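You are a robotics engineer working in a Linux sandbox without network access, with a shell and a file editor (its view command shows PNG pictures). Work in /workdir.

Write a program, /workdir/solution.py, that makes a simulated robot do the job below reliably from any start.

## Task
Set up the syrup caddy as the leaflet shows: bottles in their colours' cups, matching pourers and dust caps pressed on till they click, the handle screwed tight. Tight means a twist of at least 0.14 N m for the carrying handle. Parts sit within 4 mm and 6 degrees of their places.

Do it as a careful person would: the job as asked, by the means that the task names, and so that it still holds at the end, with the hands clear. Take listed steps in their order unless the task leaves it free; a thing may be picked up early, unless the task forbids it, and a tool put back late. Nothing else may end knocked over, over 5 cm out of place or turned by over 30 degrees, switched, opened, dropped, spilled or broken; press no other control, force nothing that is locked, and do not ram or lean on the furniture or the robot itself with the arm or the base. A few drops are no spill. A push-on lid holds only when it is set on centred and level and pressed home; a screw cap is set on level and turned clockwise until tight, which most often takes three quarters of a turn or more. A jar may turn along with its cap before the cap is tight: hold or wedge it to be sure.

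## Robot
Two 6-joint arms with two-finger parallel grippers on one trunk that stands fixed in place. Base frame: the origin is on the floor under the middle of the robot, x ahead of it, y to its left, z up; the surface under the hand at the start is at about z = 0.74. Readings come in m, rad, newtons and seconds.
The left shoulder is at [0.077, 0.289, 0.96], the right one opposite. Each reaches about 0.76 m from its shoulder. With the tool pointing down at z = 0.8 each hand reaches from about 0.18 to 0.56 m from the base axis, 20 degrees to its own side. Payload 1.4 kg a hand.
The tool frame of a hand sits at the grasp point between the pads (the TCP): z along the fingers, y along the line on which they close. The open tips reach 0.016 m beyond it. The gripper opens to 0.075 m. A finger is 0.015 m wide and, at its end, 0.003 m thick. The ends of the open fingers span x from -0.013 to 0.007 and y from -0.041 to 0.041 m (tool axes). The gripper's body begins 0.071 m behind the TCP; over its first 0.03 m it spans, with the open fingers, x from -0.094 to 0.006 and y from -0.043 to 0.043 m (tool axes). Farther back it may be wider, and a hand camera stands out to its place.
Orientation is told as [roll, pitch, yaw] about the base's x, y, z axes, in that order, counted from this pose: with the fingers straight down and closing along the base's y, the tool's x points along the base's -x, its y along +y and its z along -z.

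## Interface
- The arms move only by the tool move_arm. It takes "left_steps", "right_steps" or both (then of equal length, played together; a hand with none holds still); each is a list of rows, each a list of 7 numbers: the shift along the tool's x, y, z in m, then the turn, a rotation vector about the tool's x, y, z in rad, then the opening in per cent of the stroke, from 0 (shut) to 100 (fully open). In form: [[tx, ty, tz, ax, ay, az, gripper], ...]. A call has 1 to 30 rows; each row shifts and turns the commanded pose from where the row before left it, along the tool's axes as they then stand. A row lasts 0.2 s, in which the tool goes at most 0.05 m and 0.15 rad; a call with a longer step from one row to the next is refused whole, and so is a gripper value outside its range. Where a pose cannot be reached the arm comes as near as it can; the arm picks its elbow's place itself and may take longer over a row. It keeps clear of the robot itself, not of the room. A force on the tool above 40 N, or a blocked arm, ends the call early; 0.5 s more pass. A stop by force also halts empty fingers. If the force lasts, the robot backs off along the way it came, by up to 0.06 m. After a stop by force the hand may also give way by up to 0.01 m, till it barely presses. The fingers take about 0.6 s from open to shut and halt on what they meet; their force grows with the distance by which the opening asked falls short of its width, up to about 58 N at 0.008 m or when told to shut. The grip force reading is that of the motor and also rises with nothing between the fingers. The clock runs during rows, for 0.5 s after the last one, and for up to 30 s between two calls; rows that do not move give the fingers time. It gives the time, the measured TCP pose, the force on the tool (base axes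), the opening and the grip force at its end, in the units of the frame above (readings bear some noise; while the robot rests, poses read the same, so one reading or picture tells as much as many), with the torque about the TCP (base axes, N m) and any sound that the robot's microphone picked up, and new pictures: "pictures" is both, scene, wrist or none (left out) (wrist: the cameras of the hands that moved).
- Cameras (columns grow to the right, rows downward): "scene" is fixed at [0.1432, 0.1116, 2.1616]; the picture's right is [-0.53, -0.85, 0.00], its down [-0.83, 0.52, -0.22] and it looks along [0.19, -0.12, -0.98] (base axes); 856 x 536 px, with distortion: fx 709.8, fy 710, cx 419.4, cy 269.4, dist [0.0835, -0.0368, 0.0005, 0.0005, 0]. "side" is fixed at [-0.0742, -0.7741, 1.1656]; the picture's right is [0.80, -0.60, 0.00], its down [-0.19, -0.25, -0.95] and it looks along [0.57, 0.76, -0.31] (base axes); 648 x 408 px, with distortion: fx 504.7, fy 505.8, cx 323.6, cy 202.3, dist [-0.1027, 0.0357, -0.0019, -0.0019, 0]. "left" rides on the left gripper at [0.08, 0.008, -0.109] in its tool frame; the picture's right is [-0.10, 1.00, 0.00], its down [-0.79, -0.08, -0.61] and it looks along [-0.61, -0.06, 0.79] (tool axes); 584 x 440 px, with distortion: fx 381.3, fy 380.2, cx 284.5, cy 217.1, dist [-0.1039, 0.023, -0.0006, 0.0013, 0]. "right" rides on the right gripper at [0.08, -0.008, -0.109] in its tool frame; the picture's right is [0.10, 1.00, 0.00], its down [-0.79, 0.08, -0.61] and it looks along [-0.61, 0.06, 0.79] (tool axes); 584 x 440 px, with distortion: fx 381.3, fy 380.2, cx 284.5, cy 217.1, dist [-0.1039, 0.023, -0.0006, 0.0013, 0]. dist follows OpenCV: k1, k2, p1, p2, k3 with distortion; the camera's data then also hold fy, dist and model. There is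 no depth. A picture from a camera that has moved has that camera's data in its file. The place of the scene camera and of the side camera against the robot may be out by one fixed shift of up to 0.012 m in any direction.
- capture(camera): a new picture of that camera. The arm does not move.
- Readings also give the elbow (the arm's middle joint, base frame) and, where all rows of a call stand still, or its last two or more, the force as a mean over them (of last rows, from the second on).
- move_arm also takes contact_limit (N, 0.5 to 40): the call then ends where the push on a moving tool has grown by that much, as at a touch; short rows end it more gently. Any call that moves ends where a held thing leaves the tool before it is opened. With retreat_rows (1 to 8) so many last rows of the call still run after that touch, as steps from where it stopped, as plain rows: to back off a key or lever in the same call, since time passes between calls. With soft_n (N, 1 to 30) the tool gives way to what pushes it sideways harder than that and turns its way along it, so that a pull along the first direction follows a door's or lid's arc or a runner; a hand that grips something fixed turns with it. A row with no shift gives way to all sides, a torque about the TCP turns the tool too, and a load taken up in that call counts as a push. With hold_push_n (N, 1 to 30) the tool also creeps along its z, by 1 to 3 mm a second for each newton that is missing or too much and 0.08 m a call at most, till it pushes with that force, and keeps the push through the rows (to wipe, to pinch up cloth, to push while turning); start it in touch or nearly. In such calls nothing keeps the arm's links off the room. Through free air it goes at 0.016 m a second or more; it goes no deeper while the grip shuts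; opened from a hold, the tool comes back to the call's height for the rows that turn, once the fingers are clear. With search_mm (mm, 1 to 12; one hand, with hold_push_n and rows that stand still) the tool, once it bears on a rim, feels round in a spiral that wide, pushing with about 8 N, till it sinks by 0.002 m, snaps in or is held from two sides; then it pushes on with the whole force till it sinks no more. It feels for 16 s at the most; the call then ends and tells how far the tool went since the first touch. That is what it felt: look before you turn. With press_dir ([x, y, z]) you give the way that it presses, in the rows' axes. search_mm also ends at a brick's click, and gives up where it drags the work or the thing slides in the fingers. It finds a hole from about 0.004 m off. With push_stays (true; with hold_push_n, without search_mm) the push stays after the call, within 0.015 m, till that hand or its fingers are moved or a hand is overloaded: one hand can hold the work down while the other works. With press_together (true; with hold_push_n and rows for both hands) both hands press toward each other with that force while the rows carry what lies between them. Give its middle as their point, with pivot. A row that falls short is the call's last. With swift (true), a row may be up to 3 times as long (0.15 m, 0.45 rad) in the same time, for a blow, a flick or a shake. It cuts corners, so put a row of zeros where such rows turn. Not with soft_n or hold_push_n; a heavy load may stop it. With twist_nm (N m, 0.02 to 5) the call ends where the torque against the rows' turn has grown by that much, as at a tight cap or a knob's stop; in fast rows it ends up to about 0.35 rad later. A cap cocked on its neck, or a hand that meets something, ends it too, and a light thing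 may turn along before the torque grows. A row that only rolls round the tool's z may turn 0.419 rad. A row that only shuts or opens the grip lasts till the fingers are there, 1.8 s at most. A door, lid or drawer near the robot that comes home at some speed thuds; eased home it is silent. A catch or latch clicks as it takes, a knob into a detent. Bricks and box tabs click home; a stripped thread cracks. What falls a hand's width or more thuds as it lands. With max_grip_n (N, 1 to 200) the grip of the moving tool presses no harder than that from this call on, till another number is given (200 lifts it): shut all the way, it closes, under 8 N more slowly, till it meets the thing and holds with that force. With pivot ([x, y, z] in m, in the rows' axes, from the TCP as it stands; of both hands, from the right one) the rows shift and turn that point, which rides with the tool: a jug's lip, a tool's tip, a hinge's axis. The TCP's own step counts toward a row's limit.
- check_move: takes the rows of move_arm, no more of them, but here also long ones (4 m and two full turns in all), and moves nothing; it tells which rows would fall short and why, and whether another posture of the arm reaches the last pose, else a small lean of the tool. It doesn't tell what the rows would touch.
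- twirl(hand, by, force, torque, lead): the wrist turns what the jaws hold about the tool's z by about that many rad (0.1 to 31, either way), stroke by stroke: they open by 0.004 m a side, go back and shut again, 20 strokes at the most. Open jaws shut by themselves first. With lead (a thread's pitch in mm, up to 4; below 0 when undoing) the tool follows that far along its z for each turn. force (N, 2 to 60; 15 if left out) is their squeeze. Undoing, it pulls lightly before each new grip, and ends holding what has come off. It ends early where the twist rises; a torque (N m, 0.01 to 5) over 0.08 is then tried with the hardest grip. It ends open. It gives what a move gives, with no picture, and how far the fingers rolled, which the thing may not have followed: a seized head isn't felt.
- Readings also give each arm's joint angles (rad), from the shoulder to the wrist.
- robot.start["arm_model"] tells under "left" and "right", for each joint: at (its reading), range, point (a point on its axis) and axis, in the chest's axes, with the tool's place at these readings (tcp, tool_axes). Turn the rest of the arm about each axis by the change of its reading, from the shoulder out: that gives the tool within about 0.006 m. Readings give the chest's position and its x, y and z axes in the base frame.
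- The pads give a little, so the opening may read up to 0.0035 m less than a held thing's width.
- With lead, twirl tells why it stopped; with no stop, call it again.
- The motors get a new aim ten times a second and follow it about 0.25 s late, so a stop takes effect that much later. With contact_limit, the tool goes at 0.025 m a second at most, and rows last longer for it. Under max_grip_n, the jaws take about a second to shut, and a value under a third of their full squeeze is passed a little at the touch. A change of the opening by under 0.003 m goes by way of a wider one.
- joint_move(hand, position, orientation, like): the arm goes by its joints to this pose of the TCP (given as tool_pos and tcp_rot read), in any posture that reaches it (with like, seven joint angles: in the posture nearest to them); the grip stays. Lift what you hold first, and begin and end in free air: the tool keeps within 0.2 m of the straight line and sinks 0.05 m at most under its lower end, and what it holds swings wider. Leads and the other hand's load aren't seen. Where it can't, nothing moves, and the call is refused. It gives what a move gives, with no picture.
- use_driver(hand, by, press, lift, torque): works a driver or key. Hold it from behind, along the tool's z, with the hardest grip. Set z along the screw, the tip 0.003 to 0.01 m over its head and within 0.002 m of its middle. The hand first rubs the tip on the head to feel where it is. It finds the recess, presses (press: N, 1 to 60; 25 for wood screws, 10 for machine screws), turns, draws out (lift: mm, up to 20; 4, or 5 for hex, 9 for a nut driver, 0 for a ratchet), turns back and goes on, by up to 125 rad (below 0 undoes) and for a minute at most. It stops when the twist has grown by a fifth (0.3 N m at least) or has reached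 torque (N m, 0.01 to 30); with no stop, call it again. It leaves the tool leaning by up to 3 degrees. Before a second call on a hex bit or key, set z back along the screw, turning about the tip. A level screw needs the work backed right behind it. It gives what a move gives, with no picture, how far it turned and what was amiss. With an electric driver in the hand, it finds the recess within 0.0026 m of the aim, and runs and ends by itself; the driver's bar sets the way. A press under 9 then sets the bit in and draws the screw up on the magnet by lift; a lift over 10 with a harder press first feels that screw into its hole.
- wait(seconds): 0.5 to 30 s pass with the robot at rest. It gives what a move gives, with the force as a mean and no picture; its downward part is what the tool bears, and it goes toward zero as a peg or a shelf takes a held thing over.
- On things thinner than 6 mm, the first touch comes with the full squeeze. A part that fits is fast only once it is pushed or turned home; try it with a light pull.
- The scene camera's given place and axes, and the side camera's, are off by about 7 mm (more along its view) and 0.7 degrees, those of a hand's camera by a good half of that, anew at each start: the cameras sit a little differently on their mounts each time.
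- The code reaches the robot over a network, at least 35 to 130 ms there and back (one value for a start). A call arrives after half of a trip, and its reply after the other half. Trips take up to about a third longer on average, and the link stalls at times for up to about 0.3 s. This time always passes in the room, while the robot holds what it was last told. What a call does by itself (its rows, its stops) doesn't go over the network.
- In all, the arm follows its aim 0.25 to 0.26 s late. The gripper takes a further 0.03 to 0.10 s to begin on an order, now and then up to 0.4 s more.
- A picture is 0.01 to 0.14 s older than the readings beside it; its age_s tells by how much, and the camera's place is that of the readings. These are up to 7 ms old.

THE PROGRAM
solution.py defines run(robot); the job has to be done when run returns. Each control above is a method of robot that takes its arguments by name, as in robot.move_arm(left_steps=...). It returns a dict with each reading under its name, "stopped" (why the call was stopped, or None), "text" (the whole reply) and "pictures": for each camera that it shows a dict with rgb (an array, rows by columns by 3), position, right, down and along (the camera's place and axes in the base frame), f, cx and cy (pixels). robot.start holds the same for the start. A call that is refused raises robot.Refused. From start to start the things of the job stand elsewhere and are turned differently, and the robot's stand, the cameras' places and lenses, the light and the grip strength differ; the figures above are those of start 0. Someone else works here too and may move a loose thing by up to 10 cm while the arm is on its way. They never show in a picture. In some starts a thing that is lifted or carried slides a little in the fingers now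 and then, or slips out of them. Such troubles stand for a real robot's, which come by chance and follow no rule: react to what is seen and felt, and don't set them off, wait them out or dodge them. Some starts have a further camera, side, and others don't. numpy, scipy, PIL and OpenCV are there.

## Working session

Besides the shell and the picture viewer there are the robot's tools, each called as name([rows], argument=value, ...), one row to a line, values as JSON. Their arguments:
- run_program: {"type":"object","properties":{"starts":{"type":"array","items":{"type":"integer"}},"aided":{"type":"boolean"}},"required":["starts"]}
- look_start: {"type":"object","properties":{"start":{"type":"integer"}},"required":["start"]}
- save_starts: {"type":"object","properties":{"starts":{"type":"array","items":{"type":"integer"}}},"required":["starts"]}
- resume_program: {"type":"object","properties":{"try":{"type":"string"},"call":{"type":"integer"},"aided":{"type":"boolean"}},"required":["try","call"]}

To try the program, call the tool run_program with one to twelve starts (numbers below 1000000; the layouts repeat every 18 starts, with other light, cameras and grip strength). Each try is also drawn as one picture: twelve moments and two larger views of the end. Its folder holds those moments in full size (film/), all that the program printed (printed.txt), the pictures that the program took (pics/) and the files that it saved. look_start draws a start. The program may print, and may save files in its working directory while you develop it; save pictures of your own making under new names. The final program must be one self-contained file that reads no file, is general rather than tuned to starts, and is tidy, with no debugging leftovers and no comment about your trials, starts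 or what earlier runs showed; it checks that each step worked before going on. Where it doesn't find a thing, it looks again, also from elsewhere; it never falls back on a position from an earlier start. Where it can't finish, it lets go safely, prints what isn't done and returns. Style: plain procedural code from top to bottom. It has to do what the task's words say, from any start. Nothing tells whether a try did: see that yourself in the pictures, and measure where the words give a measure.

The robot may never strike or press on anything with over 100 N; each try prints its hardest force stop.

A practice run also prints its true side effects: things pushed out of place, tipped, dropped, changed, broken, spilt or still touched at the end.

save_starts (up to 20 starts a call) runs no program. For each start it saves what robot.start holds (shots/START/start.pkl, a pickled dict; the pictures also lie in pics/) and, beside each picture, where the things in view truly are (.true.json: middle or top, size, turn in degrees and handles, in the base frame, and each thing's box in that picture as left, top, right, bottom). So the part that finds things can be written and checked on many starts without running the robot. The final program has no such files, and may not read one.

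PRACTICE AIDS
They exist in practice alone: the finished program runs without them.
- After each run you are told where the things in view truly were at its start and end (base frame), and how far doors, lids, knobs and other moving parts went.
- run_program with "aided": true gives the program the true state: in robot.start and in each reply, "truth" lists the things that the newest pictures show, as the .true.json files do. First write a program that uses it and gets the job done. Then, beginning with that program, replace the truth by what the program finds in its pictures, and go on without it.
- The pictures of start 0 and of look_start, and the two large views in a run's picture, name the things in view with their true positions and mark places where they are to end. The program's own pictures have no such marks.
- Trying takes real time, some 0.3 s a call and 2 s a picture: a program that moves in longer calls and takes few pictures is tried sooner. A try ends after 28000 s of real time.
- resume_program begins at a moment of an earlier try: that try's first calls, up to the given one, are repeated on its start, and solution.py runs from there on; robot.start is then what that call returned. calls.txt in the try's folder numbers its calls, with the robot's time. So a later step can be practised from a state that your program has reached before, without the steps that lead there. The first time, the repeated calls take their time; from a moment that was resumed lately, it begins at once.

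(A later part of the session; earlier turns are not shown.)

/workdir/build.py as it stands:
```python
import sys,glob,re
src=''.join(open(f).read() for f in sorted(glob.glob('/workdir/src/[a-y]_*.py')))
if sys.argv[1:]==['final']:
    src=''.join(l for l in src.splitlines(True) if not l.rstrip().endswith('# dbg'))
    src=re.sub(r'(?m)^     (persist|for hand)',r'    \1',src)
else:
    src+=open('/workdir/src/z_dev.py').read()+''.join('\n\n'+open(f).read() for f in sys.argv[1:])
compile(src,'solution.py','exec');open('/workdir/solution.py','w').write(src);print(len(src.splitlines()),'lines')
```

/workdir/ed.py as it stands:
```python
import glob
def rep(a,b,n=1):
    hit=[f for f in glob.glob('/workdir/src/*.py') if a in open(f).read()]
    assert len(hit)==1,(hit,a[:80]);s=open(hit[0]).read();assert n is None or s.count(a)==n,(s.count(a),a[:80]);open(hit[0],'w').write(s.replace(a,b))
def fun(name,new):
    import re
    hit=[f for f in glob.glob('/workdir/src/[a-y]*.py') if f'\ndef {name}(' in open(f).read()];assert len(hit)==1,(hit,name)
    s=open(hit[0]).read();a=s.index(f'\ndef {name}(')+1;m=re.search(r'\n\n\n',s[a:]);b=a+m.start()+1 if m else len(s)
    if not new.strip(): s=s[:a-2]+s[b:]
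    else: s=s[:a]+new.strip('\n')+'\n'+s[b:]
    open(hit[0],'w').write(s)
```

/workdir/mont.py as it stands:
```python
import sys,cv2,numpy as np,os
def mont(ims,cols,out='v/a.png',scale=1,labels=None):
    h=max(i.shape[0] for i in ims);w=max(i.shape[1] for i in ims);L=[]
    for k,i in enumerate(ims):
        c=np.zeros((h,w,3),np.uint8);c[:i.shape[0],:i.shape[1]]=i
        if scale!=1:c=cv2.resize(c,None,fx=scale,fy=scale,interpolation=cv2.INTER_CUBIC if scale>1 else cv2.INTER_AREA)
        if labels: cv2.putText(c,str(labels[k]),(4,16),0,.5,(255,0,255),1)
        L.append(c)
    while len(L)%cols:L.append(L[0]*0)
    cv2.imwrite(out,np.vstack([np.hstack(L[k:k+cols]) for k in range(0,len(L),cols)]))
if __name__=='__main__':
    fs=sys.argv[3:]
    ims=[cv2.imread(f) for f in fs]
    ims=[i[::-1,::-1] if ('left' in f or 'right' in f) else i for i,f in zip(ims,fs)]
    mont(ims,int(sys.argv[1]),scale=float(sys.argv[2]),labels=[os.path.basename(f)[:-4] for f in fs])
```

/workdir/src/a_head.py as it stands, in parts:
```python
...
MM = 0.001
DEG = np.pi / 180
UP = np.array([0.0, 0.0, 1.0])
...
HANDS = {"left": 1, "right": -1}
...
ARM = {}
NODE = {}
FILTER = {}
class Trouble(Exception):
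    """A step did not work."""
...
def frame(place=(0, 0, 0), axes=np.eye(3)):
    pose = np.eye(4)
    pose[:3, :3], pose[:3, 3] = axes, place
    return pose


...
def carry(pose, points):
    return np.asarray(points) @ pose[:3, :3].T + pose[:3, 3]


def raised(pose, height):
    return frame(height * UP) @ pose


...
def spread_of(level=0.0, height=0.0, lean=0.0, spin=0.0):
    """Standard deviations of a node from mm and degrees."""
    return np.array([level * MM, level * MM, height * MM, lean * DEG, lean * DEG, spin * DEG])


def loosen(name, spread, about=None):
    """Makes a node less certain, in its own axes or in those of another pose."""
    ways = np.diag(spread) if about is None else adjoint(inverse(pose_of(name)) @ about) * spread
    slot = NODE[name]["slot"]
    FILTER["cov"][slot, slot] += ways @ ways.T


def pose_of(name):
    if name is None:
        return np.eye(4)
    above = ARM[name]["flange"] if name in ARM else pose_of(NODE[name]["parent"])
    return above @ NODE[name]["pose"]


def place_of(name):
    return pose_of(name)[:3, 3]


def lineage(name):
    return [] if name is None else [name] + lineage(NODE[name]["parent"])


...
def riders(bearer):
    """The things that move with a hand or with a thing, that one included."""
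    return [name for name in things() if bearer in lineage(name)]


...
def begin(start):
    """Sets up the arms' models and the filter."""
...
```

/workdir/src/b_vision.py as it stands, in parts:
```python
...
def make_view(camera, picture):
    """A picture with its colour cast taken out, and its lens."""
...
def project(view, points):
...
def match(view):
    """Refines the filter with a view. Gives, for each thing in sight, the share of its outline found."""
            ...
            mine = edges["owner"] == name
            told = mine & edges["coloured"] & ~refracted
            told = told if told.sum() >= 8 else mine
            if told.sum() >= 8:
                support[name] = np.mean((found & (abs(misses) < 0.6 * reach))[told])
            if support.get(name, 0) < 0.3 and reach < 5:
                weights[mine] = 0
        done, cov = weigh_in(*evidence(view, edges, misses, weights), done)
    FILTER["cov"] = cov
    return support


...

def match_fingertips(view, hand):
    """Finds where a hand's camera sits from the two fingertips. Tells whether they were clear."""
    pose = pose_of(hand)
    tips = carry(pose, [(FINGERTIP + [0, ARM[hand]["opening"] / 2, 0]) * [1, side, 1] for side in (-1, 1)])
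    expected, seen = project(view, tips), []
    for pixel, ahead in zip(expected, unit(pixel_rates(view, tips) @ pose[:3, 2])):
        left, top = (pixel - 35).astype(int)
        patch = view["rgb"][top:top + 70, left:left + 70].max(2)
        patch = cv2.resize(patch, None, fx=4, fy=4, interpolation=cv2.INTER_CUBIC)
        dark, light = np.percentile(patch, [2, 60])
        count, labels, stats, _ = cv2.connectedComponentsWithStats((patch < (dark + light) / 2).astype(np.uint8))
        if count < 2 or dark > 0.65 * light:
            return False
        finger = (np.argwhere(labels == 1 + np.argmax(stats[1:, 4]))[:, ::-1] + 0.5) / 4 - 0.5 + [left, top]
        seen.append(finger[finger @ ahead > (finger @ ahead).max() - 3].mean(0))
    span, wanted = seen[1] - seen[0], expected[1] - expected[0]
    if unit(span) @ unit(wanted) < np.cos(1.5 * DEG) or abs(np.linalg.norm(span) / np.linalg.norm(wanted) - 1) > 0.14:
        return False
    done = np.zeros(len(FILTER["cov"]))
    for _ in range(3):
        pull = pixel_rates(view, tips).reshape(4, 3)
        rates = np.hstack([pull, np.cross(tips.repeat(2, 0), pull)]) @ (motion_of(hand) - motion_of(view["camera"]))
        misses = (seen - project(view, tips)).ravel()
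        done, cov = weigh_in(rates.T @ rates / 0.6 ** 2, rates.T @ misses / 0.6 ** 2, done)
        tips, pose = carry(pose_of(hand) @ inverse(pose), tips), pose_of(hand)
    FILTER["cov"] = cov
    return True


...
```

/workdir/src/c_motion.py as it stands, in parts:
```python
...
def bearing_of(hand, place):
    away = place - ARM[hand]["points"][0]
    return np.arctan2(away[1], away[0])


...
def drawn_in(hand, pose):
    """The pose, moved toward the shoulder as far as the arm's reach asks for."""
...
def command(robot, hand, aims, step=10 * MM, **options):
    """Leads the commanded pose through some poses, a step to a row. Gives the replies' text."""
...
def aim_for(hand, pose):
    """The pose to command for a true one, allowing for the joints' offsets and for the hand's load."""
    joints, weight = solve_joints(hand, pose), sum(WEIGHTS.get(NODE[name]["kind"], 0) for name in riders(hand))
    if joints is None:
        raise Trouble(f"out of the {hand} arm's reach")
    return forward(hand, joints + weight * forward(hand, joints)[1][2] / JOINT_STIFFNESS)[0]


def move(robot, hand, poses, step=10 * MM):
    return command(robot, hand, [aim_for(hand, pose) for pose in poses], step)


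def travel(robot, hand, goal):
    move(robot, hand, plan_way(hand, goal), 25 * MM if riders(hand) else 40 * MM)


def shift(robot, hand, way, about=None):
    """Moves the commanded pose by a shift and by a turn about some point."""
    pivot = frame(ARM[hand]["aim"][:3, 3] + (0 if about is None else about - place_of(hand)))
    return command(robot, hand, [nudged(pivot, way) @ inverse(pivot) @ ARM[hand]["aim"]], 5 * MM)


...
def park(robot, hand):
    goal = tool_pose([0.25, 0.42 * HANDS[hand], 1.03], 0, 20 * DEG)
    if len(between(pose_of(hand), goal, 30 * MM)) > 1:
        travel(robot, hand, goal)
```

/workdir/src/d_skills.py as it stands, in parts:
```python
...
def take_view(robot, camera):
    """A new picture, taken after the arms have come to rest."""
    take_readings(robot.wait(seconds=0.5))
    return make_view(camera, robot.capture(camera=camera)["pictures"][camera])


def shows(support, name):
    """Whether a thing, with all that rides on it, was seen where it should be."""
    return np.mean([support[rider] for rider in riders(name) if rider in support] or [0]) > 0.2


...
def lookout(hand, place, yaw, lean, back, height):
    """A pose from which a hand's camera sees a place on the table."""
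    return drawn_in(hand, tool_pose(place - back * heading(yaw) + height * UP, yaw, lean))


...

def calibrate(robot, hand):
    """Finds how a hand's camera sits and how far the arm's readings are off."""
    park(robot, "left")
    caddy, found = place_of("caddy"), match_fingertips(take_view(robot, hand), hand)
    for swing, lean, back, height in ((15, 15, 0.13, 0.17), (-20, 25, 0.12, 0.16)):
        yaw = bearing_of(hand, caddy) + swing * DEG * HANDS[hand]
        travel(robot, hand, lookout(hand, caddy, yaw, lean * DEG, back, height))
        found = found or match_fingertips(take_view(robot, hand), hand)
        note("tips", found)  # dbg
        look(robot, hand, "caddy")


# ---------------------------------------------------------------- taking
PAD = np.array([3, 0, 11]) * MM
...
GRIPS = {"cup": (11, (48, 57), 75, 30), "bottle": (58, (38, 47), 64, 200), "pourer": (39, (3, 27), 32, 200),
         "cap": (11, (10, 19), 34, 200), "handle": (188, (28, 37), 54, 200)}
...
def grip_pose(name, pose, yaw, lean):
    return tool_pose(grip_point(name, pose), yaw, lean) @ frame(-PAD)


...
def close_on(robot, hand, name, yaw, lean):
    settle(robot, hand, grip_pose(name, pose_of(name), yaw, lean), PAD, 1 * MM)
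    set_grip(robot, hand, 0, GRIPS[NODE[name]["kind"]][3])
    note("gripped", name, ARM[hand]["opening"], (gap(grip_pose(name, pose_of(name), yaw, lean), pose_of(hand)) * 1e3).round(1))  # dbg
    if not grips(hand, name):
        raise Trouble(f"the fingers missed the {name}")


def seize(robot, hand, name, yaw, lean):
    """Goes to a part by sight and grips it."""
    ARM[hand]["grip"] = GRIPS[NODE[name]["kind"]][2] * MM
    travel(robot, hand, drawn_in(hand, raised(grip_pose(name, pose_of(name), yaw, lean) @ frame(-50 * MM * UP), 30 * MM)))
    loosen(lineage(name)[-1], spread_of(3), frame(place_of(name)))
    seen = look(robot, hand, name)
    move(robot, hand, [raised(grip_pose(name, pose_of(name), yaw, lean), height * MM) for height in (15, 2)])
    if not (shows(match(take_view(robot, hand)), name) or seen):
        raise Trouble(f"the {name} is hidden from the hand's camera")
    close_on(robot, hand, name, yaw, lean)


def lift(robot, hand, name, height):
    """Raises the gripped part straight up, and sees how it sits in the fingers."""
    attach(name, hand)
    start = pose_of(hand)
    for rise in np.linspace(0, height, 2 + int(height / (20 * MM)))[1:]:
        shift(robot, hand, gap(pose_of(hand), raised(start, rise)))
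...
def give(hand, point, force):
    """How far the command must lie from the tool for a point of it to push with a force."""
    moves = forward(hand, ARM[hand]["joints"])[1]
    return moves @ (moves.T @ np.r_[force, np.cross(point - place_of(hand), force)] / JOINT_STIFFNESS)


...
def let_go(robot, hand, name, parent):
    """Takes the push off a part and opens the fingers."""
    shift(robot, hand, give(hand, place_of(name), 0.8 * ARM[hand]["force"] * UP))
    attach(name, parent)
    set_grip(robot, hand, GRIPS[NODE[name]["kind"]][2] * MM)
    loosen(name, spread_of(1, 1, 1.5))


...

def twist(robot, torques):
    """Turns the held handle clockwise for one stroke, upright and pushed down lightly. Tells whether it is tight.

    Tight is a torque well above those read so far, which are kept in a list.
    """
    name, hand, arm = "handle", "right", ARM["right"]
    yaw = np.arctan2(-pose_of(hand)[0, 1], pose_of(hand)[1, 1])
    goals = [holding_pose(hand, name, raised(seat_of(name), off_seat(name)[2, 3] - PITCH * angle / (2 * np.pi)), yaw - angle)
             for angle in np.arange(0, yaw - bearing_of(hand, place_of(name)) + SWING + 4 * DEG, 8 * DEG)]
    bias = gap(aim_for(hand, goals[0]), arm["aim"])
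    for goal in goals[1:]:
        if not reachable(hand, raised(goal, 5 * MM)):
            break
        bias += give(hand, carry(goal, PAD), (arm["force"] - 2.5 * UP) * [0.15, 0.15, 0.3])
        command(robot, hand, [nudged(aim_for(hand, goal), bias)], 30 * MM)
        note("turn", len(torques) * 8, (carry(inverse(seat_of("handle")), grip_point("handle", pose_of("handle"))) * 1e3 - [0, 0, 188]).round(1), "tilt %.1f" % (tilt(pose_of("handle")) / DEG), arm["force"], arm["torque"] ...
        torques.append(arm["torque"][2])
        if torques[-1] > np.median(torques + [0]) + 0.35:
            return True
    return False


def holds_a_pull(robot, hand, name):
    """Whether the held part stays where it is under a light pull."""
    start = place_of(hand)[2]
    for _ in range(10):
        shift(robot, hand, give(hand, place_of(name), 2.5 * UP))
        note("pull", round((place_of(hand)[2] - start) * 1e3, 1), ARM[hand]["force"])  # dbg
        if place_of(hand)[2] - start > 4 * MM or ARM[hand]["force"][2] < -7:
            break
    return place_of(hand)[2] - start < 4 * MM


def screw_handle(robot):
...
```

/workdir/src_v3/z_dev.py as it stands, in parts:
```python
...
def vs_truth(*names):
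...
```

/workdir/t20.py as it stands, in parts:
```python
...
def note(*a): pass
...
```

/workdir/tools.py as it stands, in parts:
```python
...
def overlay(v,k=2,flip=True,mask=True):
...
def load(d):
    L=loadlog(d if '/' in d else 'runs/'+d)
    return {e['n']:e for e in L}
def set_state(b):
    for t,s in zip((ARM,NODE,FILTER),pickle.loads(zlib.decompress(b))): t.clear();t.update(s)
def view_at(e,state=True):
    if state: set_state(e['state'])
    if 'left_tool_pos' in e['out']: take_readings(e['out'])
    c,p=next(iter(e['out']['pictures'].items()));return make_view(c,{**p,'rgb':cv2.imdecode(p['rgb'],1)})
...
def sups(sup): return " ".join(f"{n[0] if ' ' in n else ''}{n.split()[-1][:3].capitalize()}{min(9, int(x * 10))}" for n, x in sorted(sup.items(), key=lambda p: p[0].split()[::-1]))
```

View /workdir/v/a.png

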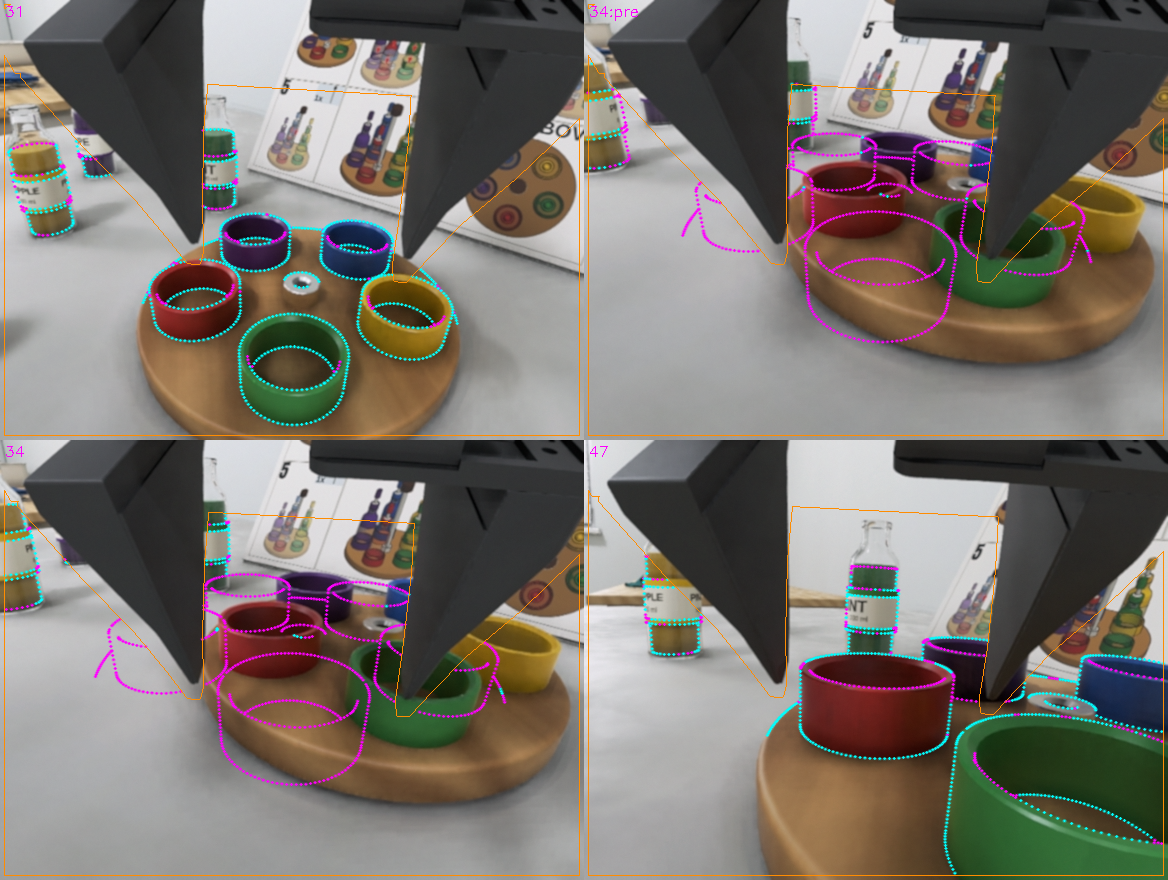

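```bash
cd /workdir && for d in runs/01[567]_*; do echo -n "${d#runs/0}:$(grep -a ' tips ' $d/notes.txt | awk '{printf "%s", substr($3,1,1)}') "; done; echo; cat > t21.py <<'E'
exec(open('/workdir/tools.py').read())
L=load('017_start28');ims=[]
for n,e in L.items():
    if n and e.get('state') and 'right' in e['out']['pictures'] and (n<50 or n%7==0 and n<500):
        v=view_at(e);p=NODE['right camera']['pose'];print(n,(p[:3,3]*1e3).round(1),(np.sqrt(np.diag(FILTER['cov'])[NODE['right camera']['slot']])*1e3).round(1), match_fingertips(v,'right') if n<25 else '')
        if n<20: ims.append(overlay(v,1))
mont(ims[:2],2)
L=load('015_start22');v=view_at(L[708])
for d in (4,12,0): print(sups(match(v)));loosen('rack',spread_of(d,0,0,d/2),frame(place_of('handle')))
E
python3 t21.py; grep -a -B3 -A45 "held thing left" runs/017_start36/notes.txt | grep -v "TRUTH\| way \|again\|lower" | cut -c1-140 | head -40
```

```text
15_start13:FFTT 15_start16:TTTT 15_start20:TTTT 15_start21:FFTT 15_start22:FFTT 15_start23: 15_start24:TTTT 15_start25:FFFF 15_start26:TTFF 15_start3: 16_start10:TTTT 16_start13:FFTT 16_start23:TTTT 16_start3:TTTT 16_start5:TTTT 16_start8:TTTT 17_start27:FFFF 17_start28:TTFF 17_start30:TTTT 17_start31:TTTT 17_start32:FFTT 17_start33:TTFF 17_start34:TTTT 17_start35:TTFT 17_start36:FFTT 17_start37:TTTT 17_start38:TTTT 17_start39:TTTT 
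15 [  79.7   -7.3 -108.8] [3. 3. 6. 7. 7. 7.] False
18 [  79.7   -7.3 -108.8] [3. 3. 6. 7. 7. 7.] False
20 [  79.7   -7.3 -108.8] [3. 3. 6. 7. 7. 7.] False
23 [  77.5   -7.5 -106.1] [2.9 2.6 4.7 6.8 6.8 6.9] False
25 [  77.5   -7.5 -106.1] [2.9 2.6 4.7 6.8 6.8 6.9] 
31 [  79.    -8.5 -107.8] [2.1 2.4 2.4 5.  5.7 6.3] 
34 [  79.1   -8.4 -107.5] [2.  2.3 2.4 4.9 5.7 6.2] 
44 [  79.4   -8.  -104.8] [2.  2.2 2.3 4.8 5.7 6.2] 
47 [  79.5   -8.  -104.2] [2.  2.1 2.  4.5 5.6 6.2] 
280 [  80.6   -7.8 -102.5] [0.9 1.6 1.5 3.8 5.3 5.9] 
308 [  80.7   -7.9 -102.1] [0.9 1.4 1.5 3.8 5.3 5.9] 
322 [  80.8   -7.9 -102.2] [0.8 1.3 1.4 3.7 5.2 5.9] 
371 [  81.3   -7.7 -102.3] [0.8 1.1 1.2 3.6 5.2 5.8] 
406 [  81.4   -7.8 -101.5] [0.7 1.  1.2 3.6 5.2 5.8] 
Han1
Han6
Han6
34    look right 0.2s bBot8 gBot7 pBot2 Cad9 bCup7 gCup5 pCup6 rCup5 yCup6
39 settled 5 [-0.4 -0.3 -0.3 -5.3  1.5 -1.9]
40 gripped red cup 0.0535 [-0.1 -1.1  2.3 -4.6 -0.3 -5.7]
41    !! stopped in row 13 (right hand): the held thing left the tool; the commanded pose is now the measured one ['stopped in row 13 (right
41 TROUBLE the right arm stopped: stopped in row 13 (right hand): the held thing left the tool; the commanded pose is now the measured one
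48 bottle red 1.13 [0.461 0.244]
48 bottle green 1.11 [0.605 0.268]
48 bottle yellow 1.07 [0.455 0.355]
48 bottle blue 1.11 [0.539 0.235]
48 bottle purple 1.13 [0.644 0.364]
48    look scene 0.2s Cad8 bCap9 gCap8 pCap9 rCap9 yCap9 bCup9 gCup8 pCup8 rCup8 yCup5 Han9 bPou4 gPou4 pPou4 rPou6 yPou6 Sle9
48 lean red cup (20, 84, 14)
51    look right 0.2s bBot5 rBot5 yBot3 Cad9 bCup9 gCup9 pCup8 rCup9 yCup9
54    look right 0.2s bBot7 rBot6 Cad8 bCup7 gCup9 pCup6 rCup8 yCup7
55 settled 1 [-0.1 -0.   0.9  4.4  0.5 -3.7]
56 gripped red cup 0.0534 [  2.9  -0.1  -2.4  -3.  -13.8  -3.5]
63 bottle red 1.13 [0.461 0.244]
63 bottle green 1.11 [0.605 0.271]
63 bottle yellow 1.09 [0.455 0.355]
63 bottle blue 1.11 [0.539 0.235]
63 bottle purple 1.12 [0.644 0.367]
63    look scene 0.2s Cad7 bCap9 gCap8 pCap9 rCap9 yCap9 bCup9 gCup7 pCup8 rCup8 yCup7 Han9 bPou4 gPou4 pPou4 rPou6 yPou5 Sle9
63 caddy off spot [ 8.4 17.3  0. ]
63 CHECKPOINT fit_next_bottle ()
63 lean red bottle (20, -8, 18)
63 lean green bottle (20, -9, 17)
63 lean yellow bottle (20, 8, 18)
63 lean blue bottle (20, 16, 15)
63 lean purple bottle (30, 7, 15)
63 lean yellow bottle (20, 8, 18)
66    look left  0.3s bBot6 gBot5 pBot6 rBot6 yBot5
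69    look left  0.2s bBot8 gBot0 rBot6 yBot7
70 settled 1 [ 0.3 -0.4 -0.8  0.1  1.4  0. ]
71 gripped yellow bottle 0.0426 [-0.1  1.2  0.9 -2.  -0.5  2.3]
75    slide 0.0 1362000000000000000000111000
75    look left  0.2s bBot8 gBot6 rBot6 yBot7
75    in hand [ 3.2 -0.  12.4] -20.4
78    slide 0.0 0272000000000000000000111000
```

View /workdir/v/a.png

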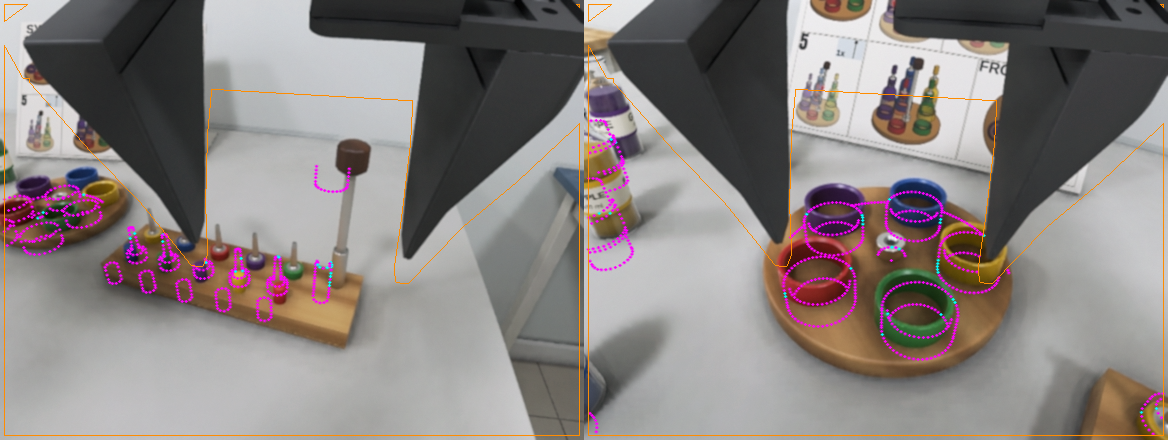

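```bash
cd /workdir && cat > t22.py <<'E'
exec(open('/workdir/tools.py').read())
def first(d,N=22):
    f=open(d+'/log.pkl','rb');return [pickle.load(f) for _ in range(N)]
bad=[]
for d in sorted(glob.glob('runs/01[57]_*')):
    if d.endswith(('015_start3','015_start23')): continue
    L=first(d);o=''
    cp=sorted(glob.glob(d+'/cp_*.bin'),key=lambda p:int(p.split('_')[-1][:-4]))[-3];set_state(open(cp,'rb').read());fin={h:NODE[h+' camera']['pose'].copy() for h in HANDS}
    for h in HANDS:
        vs=[make_view(h,L[0]['out']['pictures'][h])]+[view_at(e) for e in L[1:] if e.get('state') and h in e['out']['pictures']]
        o+=' | '
        for k in range(1,len(vs)+1):
            begin(L[0]['out']);v={**vs[0],'rgb':np.max([w['rgb'] for w in vs[:k]],0)}
            ok=match_fingertips(v,h)
            a=project(v,carry(pose_of(h),PAD));NODE[h+' camera']['pose']=fin[h];b=project(v,carry(pose_of(h),PAD))
            o+=('%.1f '%np.linalg.norm(a-b) if ok else '- ')
        if not ok: begin(L[0]['out']);bad.append(overlay(v,1)[150:330,130:460])
    print(d[5:],o)
if bad: mont(bad,3)
E
python3 t22.py;  grep -a -B8 -A22 "fingers missed" runs/017_start36/notes.txt | grep -v "TRUTH\| way \|again\|lower" | cut -c1-140 | head -24; grep -a -B70 "won't go home" runs/017_start36/notes.txt | grep "lower\|in hand\|slide" | cut -c1-70 | awk 'NR%2==0 || /hand/' | tail -22
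```

```text
015_start13  | 0.3 0.3 0.4 0.4 0.4 0.4  | 6.3 6.3 
015_start16  | 0.9 0.4 0.4 0.4  | 0.3 0.3 0.3 0.3 
015_start20  | 0.6 0.3 0.3 0.3  | - 0.1 0.1 0.1 
015_start21  | 4.2 4.1 4.1 4.1 4.1 4.1  | 0.5 0.5 
015_start22  | 3.1 3.0 3.1 3.1 3.1 3.1  | 0.3 0.2 
015_start24  | 0.1 0.1 0.1 0.1  | 0.2 0.2 0.2 0.2 
015_start25  | 0.2 0.3 0.3 0.3 0.3 0.3  | 1.2 1.2 
015_start26  | 0.1 0.1 0.1 0.1  | 2.6 2.6 2.6 2.6 
017_start27  | 0.9 1.0 1.0 1.0 1.0 1.0  | 1.8 1.7 
017_start28  | 0.8 0.7 0.7 0.7  | 0.3 0.2 0.3 0.3 
017_start30  | 0.3 0.2 0.3 0.3  | 0.2 0.3 0.3 0.2 
017_start31  | 0.3 0.3 0.3 0.3  | 2.1 2.0 2.0 2.0 
017_start32  | 4.3 4.3 4.4 4.4 4.4 4.4  | 0.5 0.5 
017_start33  | 0.6 0.6 0.7 0.7 0.7  | 7.1 7.1 7.1 
017_start34  | 1.0 0.4 0.4 0.4  | 0.5 0.6 0.6 0.6 
017_start35  | 0.8 0.9 0.6 0.7 0.7  | 0.3 0.3 
017_start36  | 3.0 3.0 3.0 3.0 3.0 3.0  | 5.2 5.1 
017_start37  | 0.2 0.2 0.2 0.3  | 1.6 0.4 0.4 0.4 
017_start38  | 0.6 0.3 0.3 0.3  | 0.2 0.2 0.2 0.2 
017_start39  | 0.3 0.3 0.3 0.3  | 1.1 1.1 1.1 1.0 
314 CHECKPOINT fit ('purple pourer',)
314 lean purple pourer (50, 0, 4)
317    look right 0.2s gCap9 pCap9 rCap9 yCap9 Han7 gPou8 pPou7 rPou8 yPou8 Sle9
320    look right 0.2s pCap9 rCap9 yCap9 gPou8 pPou7 rPou8 Sle9
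321 settled 1 [ 0.  -0.2 -1.3 -3.2 -3.  -2.6]
322 gripped purple pourer 0.0 [-0.4  0.5  1.  -0.1  3.2  2.8]
322 TROUBLE the fingers missed the purple pourer
330    look scene 0.2s Cad8 bCap9 gCap8 pCap9 rCap9 yCap9 bCup7 gCup4 pCup7 rCup7 yCup9 Han9 bPou6 gPou3 pPou4 rPou7 yPou9 Sle9
331 lean purple pourer (50, 0, 5)
334    look right 0.2s gCap9 pCap9 rCap9 yCap9 Han7 gPou8 pPou7 rPou7 yPou8 Sle9
337    look right 0.2s pCap9 rCap9 yCap9 gPou8 pPou7 rPou8 Sle9
339 settled 2 [ 0.2  0.1  0.1  0.6 -1.7 -1.4]
340 gripped purple pourer 0.006 [ 0.8 -0.3  0.6 -0.7 -5.4 -1.6]
344    slide 0.0 1342100000000000000000000000
344    look right 0.2s pCap9 rCap9 yCap9 gPou7 pPou6 rPou7 Sle9
344    in hand [ 3.6  1.7 10.5] -51.2
347    slide 0.0 0163100000000000000000000000
347    look right 0.2s bPou0 pPou8
349    look left  0.2s bBot6 gBot6 pBot7 rBot6 yBot6 Cad6 bCup8 gCup8 pCup8 rCup9 bPou8 pPou9 rPou8 yPou5
344    in hand [ 3.6  1.7 10.5] -51.2
349    in hand [ 3.5  1.9 11. ] -50.8
354    in hand [ 3.3  2.  11.3] -50.9
357   lower [-1.3  0.4 18.2] tilt 0.3 push 1.5 F [1.3 0.4 1.1] lag [ 0
359   lower [ 0.9  3.8 17.3] tilt 1.3 push 0.9 F [-1.6 -0.5  1.7] lag 
361   lower [ 1.6  1.5 15.7] tilt 0.8 push 4.4 F [-1.5 -1.5  5.5] lag 
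365    slide 0.0 0263100000000000000000000000
367    in hand [ 3.3  2.1 11.8] -52.2
370    slide 0.0 0263100000000000000000000000
372    in hand [ 3.   2.2 12.4] -53.1
379   lower [-0.2 -0.9 21.2] tilt 0.1 push -0.3 F [1.  0.9 0.2] lag [ 
381   lower [ 0.  -0.4 17.3] tilt 0.2 push 0.4 F [0.  0.8 0.6] lag [ 0
383   lower [ 1.2  1.1 16.2] tilt 0.7 push 5.0 F [ 0.5 -0.4  5.4] lag 
387    slide 0.0 0272100000000000000000000000
389    in hand [ 2.8  2.3 12.8] -53.3
392    slide 0.0 0273100000000000000000000000
394    in hand [ 2.7  2.3 13.1] -53.7
399   lower [-0.4 -0.  20.5] tilt 0.2 push -0.1 F [ 0.7 -0.2  0.2] lag
401   lower [ 0.2  0.2 19.5] tilt 0.1 push 0.7 F [-0.4 -0.9  1. ] lag 
403   lower [ 1.9  3.1 16.8] tilt 1.3 push 0.9 F [-2.5 -0.7  1.4] lag 
405   lower [ 2.3  3.  15.9] tilt 1.2 push 3.0 F [-2.1 -1.7  4. ] lag 
```

```bash
cd /workdir && cat > p4.py <<'E'
from ed import *
rep('''def match_fingertips(view, hand):
    """Finds where a hand's camera sits from the two fingertips. Tells whether they were clear."""
    pose = pose_of(hand)
''','''def match_fingertips(views, hand):
    """Finds where a hand's camera sits from the fingertips, which stay dark in views of changing backgrounds."""
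    pose, view, lightest = pose_of(hand), views[-1], np.max([view["rgb"] for view in views], (0, 3))
''')
rep('''        patch = view["rgb"][top:top + 70, left:left + 70].max(2)
        patch = cv2.resize(patch, None,''','''        patch = cv2.resize(lightest[top:top + 70, left:left + 70], None,''')
rep('''dark > 0.65 * light:
            return False''','''dark > 0.65 * light:
            return''')
rep('''- 1) > 0.14:
        return False''','''- 1) > 0.14:
        return''')
rep('''    FILTER["cov"] = cov
    return True
''','''    FILTER["cov"] = cov
    note("tips True")  # dbg
''')
fun('look','''
def confirm(view, name):
    """Refines the filter with a view. Tells whether a thing was in sight; if so, it must be near its place."""
    for doubt in (4, 12, 0):
        support = match(view)
        vs_truth(name)  # dbg
        if shows(support, name) or not any(rider in support for rider in riders(name)):
            return shows(support, name)
        loosen(lineage(name)[-1], spread_of(doubt, 0, 0, doubt / 2), frame(place_of(name)))
    raise Trouble(f"the {name} is not where it was")


def look(robot, camera, name):
    return confirm(take_view(robot, camera), name)
''')
fun('calibrate','''
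def calibrate(robot, hand):
    """Finds how far an arm's readings are off and how its camera sits."""
    park(robot, "left")
    caddy, views = place_of("caddy"), [make_view(hand, robot.start["pictures"][hand]), take_view(robot, hand)]
    for swing, lean, back, height in ((15, 15, 0.13, 0.17), (-20, 25, 0.12, 0.16)):
        yaw = bearing_of(hand, caddy) + swing * DEG * HANDS[hand]
        travel(robot, hand, lookout(hand, caddy, yaw, lean * DEG, back, height))
        views.append(take_view(robot, hand))
        confirm(views[-1], "caddy")
    match_fingertips(views, hand)
''')
rep('''def move(robot, hand, poses, step=10 * MM):
    return command(robot, hand, [aim_for(hand, pose) for pose in poses], step)''','''def move(robot, hand, poses, step=10 * MM, **options):
    return command(robot, hand, [aim_for(hand, pose) for pose in poses], step, **options)''')
fun('seize','''
def seize(robot, hand, name, yaw, lean):
    """Goes to a part in stages, making sure after each that it is still there, and grips it."""
    def short_of_it(back, up):
        return drawn_in(hand, raised(grip_pose(name, pose_of(name), yaw, lean) @ frame(-back * MM * UP), up * MM))

    ARM[hand]["grip"] = GRIPS[NODE[name]["kind"]][2] * MM
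    travel(robot, hand, short_of_it(50, 30))
    loosen(lineage(name)[-1], spread_of(3), frame(place_of(name)))
    seen = [look(robot, hand, name)]
    for stage in ([(20, 21)], [(0, 15), (0, 2)]):
        move(robot, hand, [short_of_it(*stop) for stop in stage], 5 * MM, contact_limit=20)
        seen.append(look(robot, hand, name))
    if not any(seen):
        raise Trouble(f"the {name} is hidden from the hand's camera")
    close_on(robot, hand, name, yaw, lean)
''')
fun('holds_a_pull','''
def holds_a_pull(robot, hand, name):
    """Whether the held part resists a light pull rather than coming up with the hand."""
    start = place_of(hand)[2]
    for _ in range(40):
        shift(robot, hand, give(hand, place_of(name), 1.5 * UP))
        note("pull", round((place_of(hand)[2] - start) * 1e3, 1), ARM[hand]["force"])  # dbg
        if ARM[hand]["force"][2] < -8 or place_of(hand)[2] - start > 10 * MM:
            break
    return ARM[hand]["force"][2] < -8
''')
rep('''        twist(robot, torques)
        if not holds_a_pull(robot, hand, name):
            raise Trouble("the handle's thread has not caught")
        let_go(robot, hand, name, "caddy")
''','''        try:
            twist(robot, torques)
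        finally:
            if not holds_a_pull(robot, hand, name):
                raise Trouble("the handle's thread has not caught")
            let_go(robot, hand, name, "caddy")
''')
E
python3 p4.py; python3 build.py
```

```text
1859 lines
```

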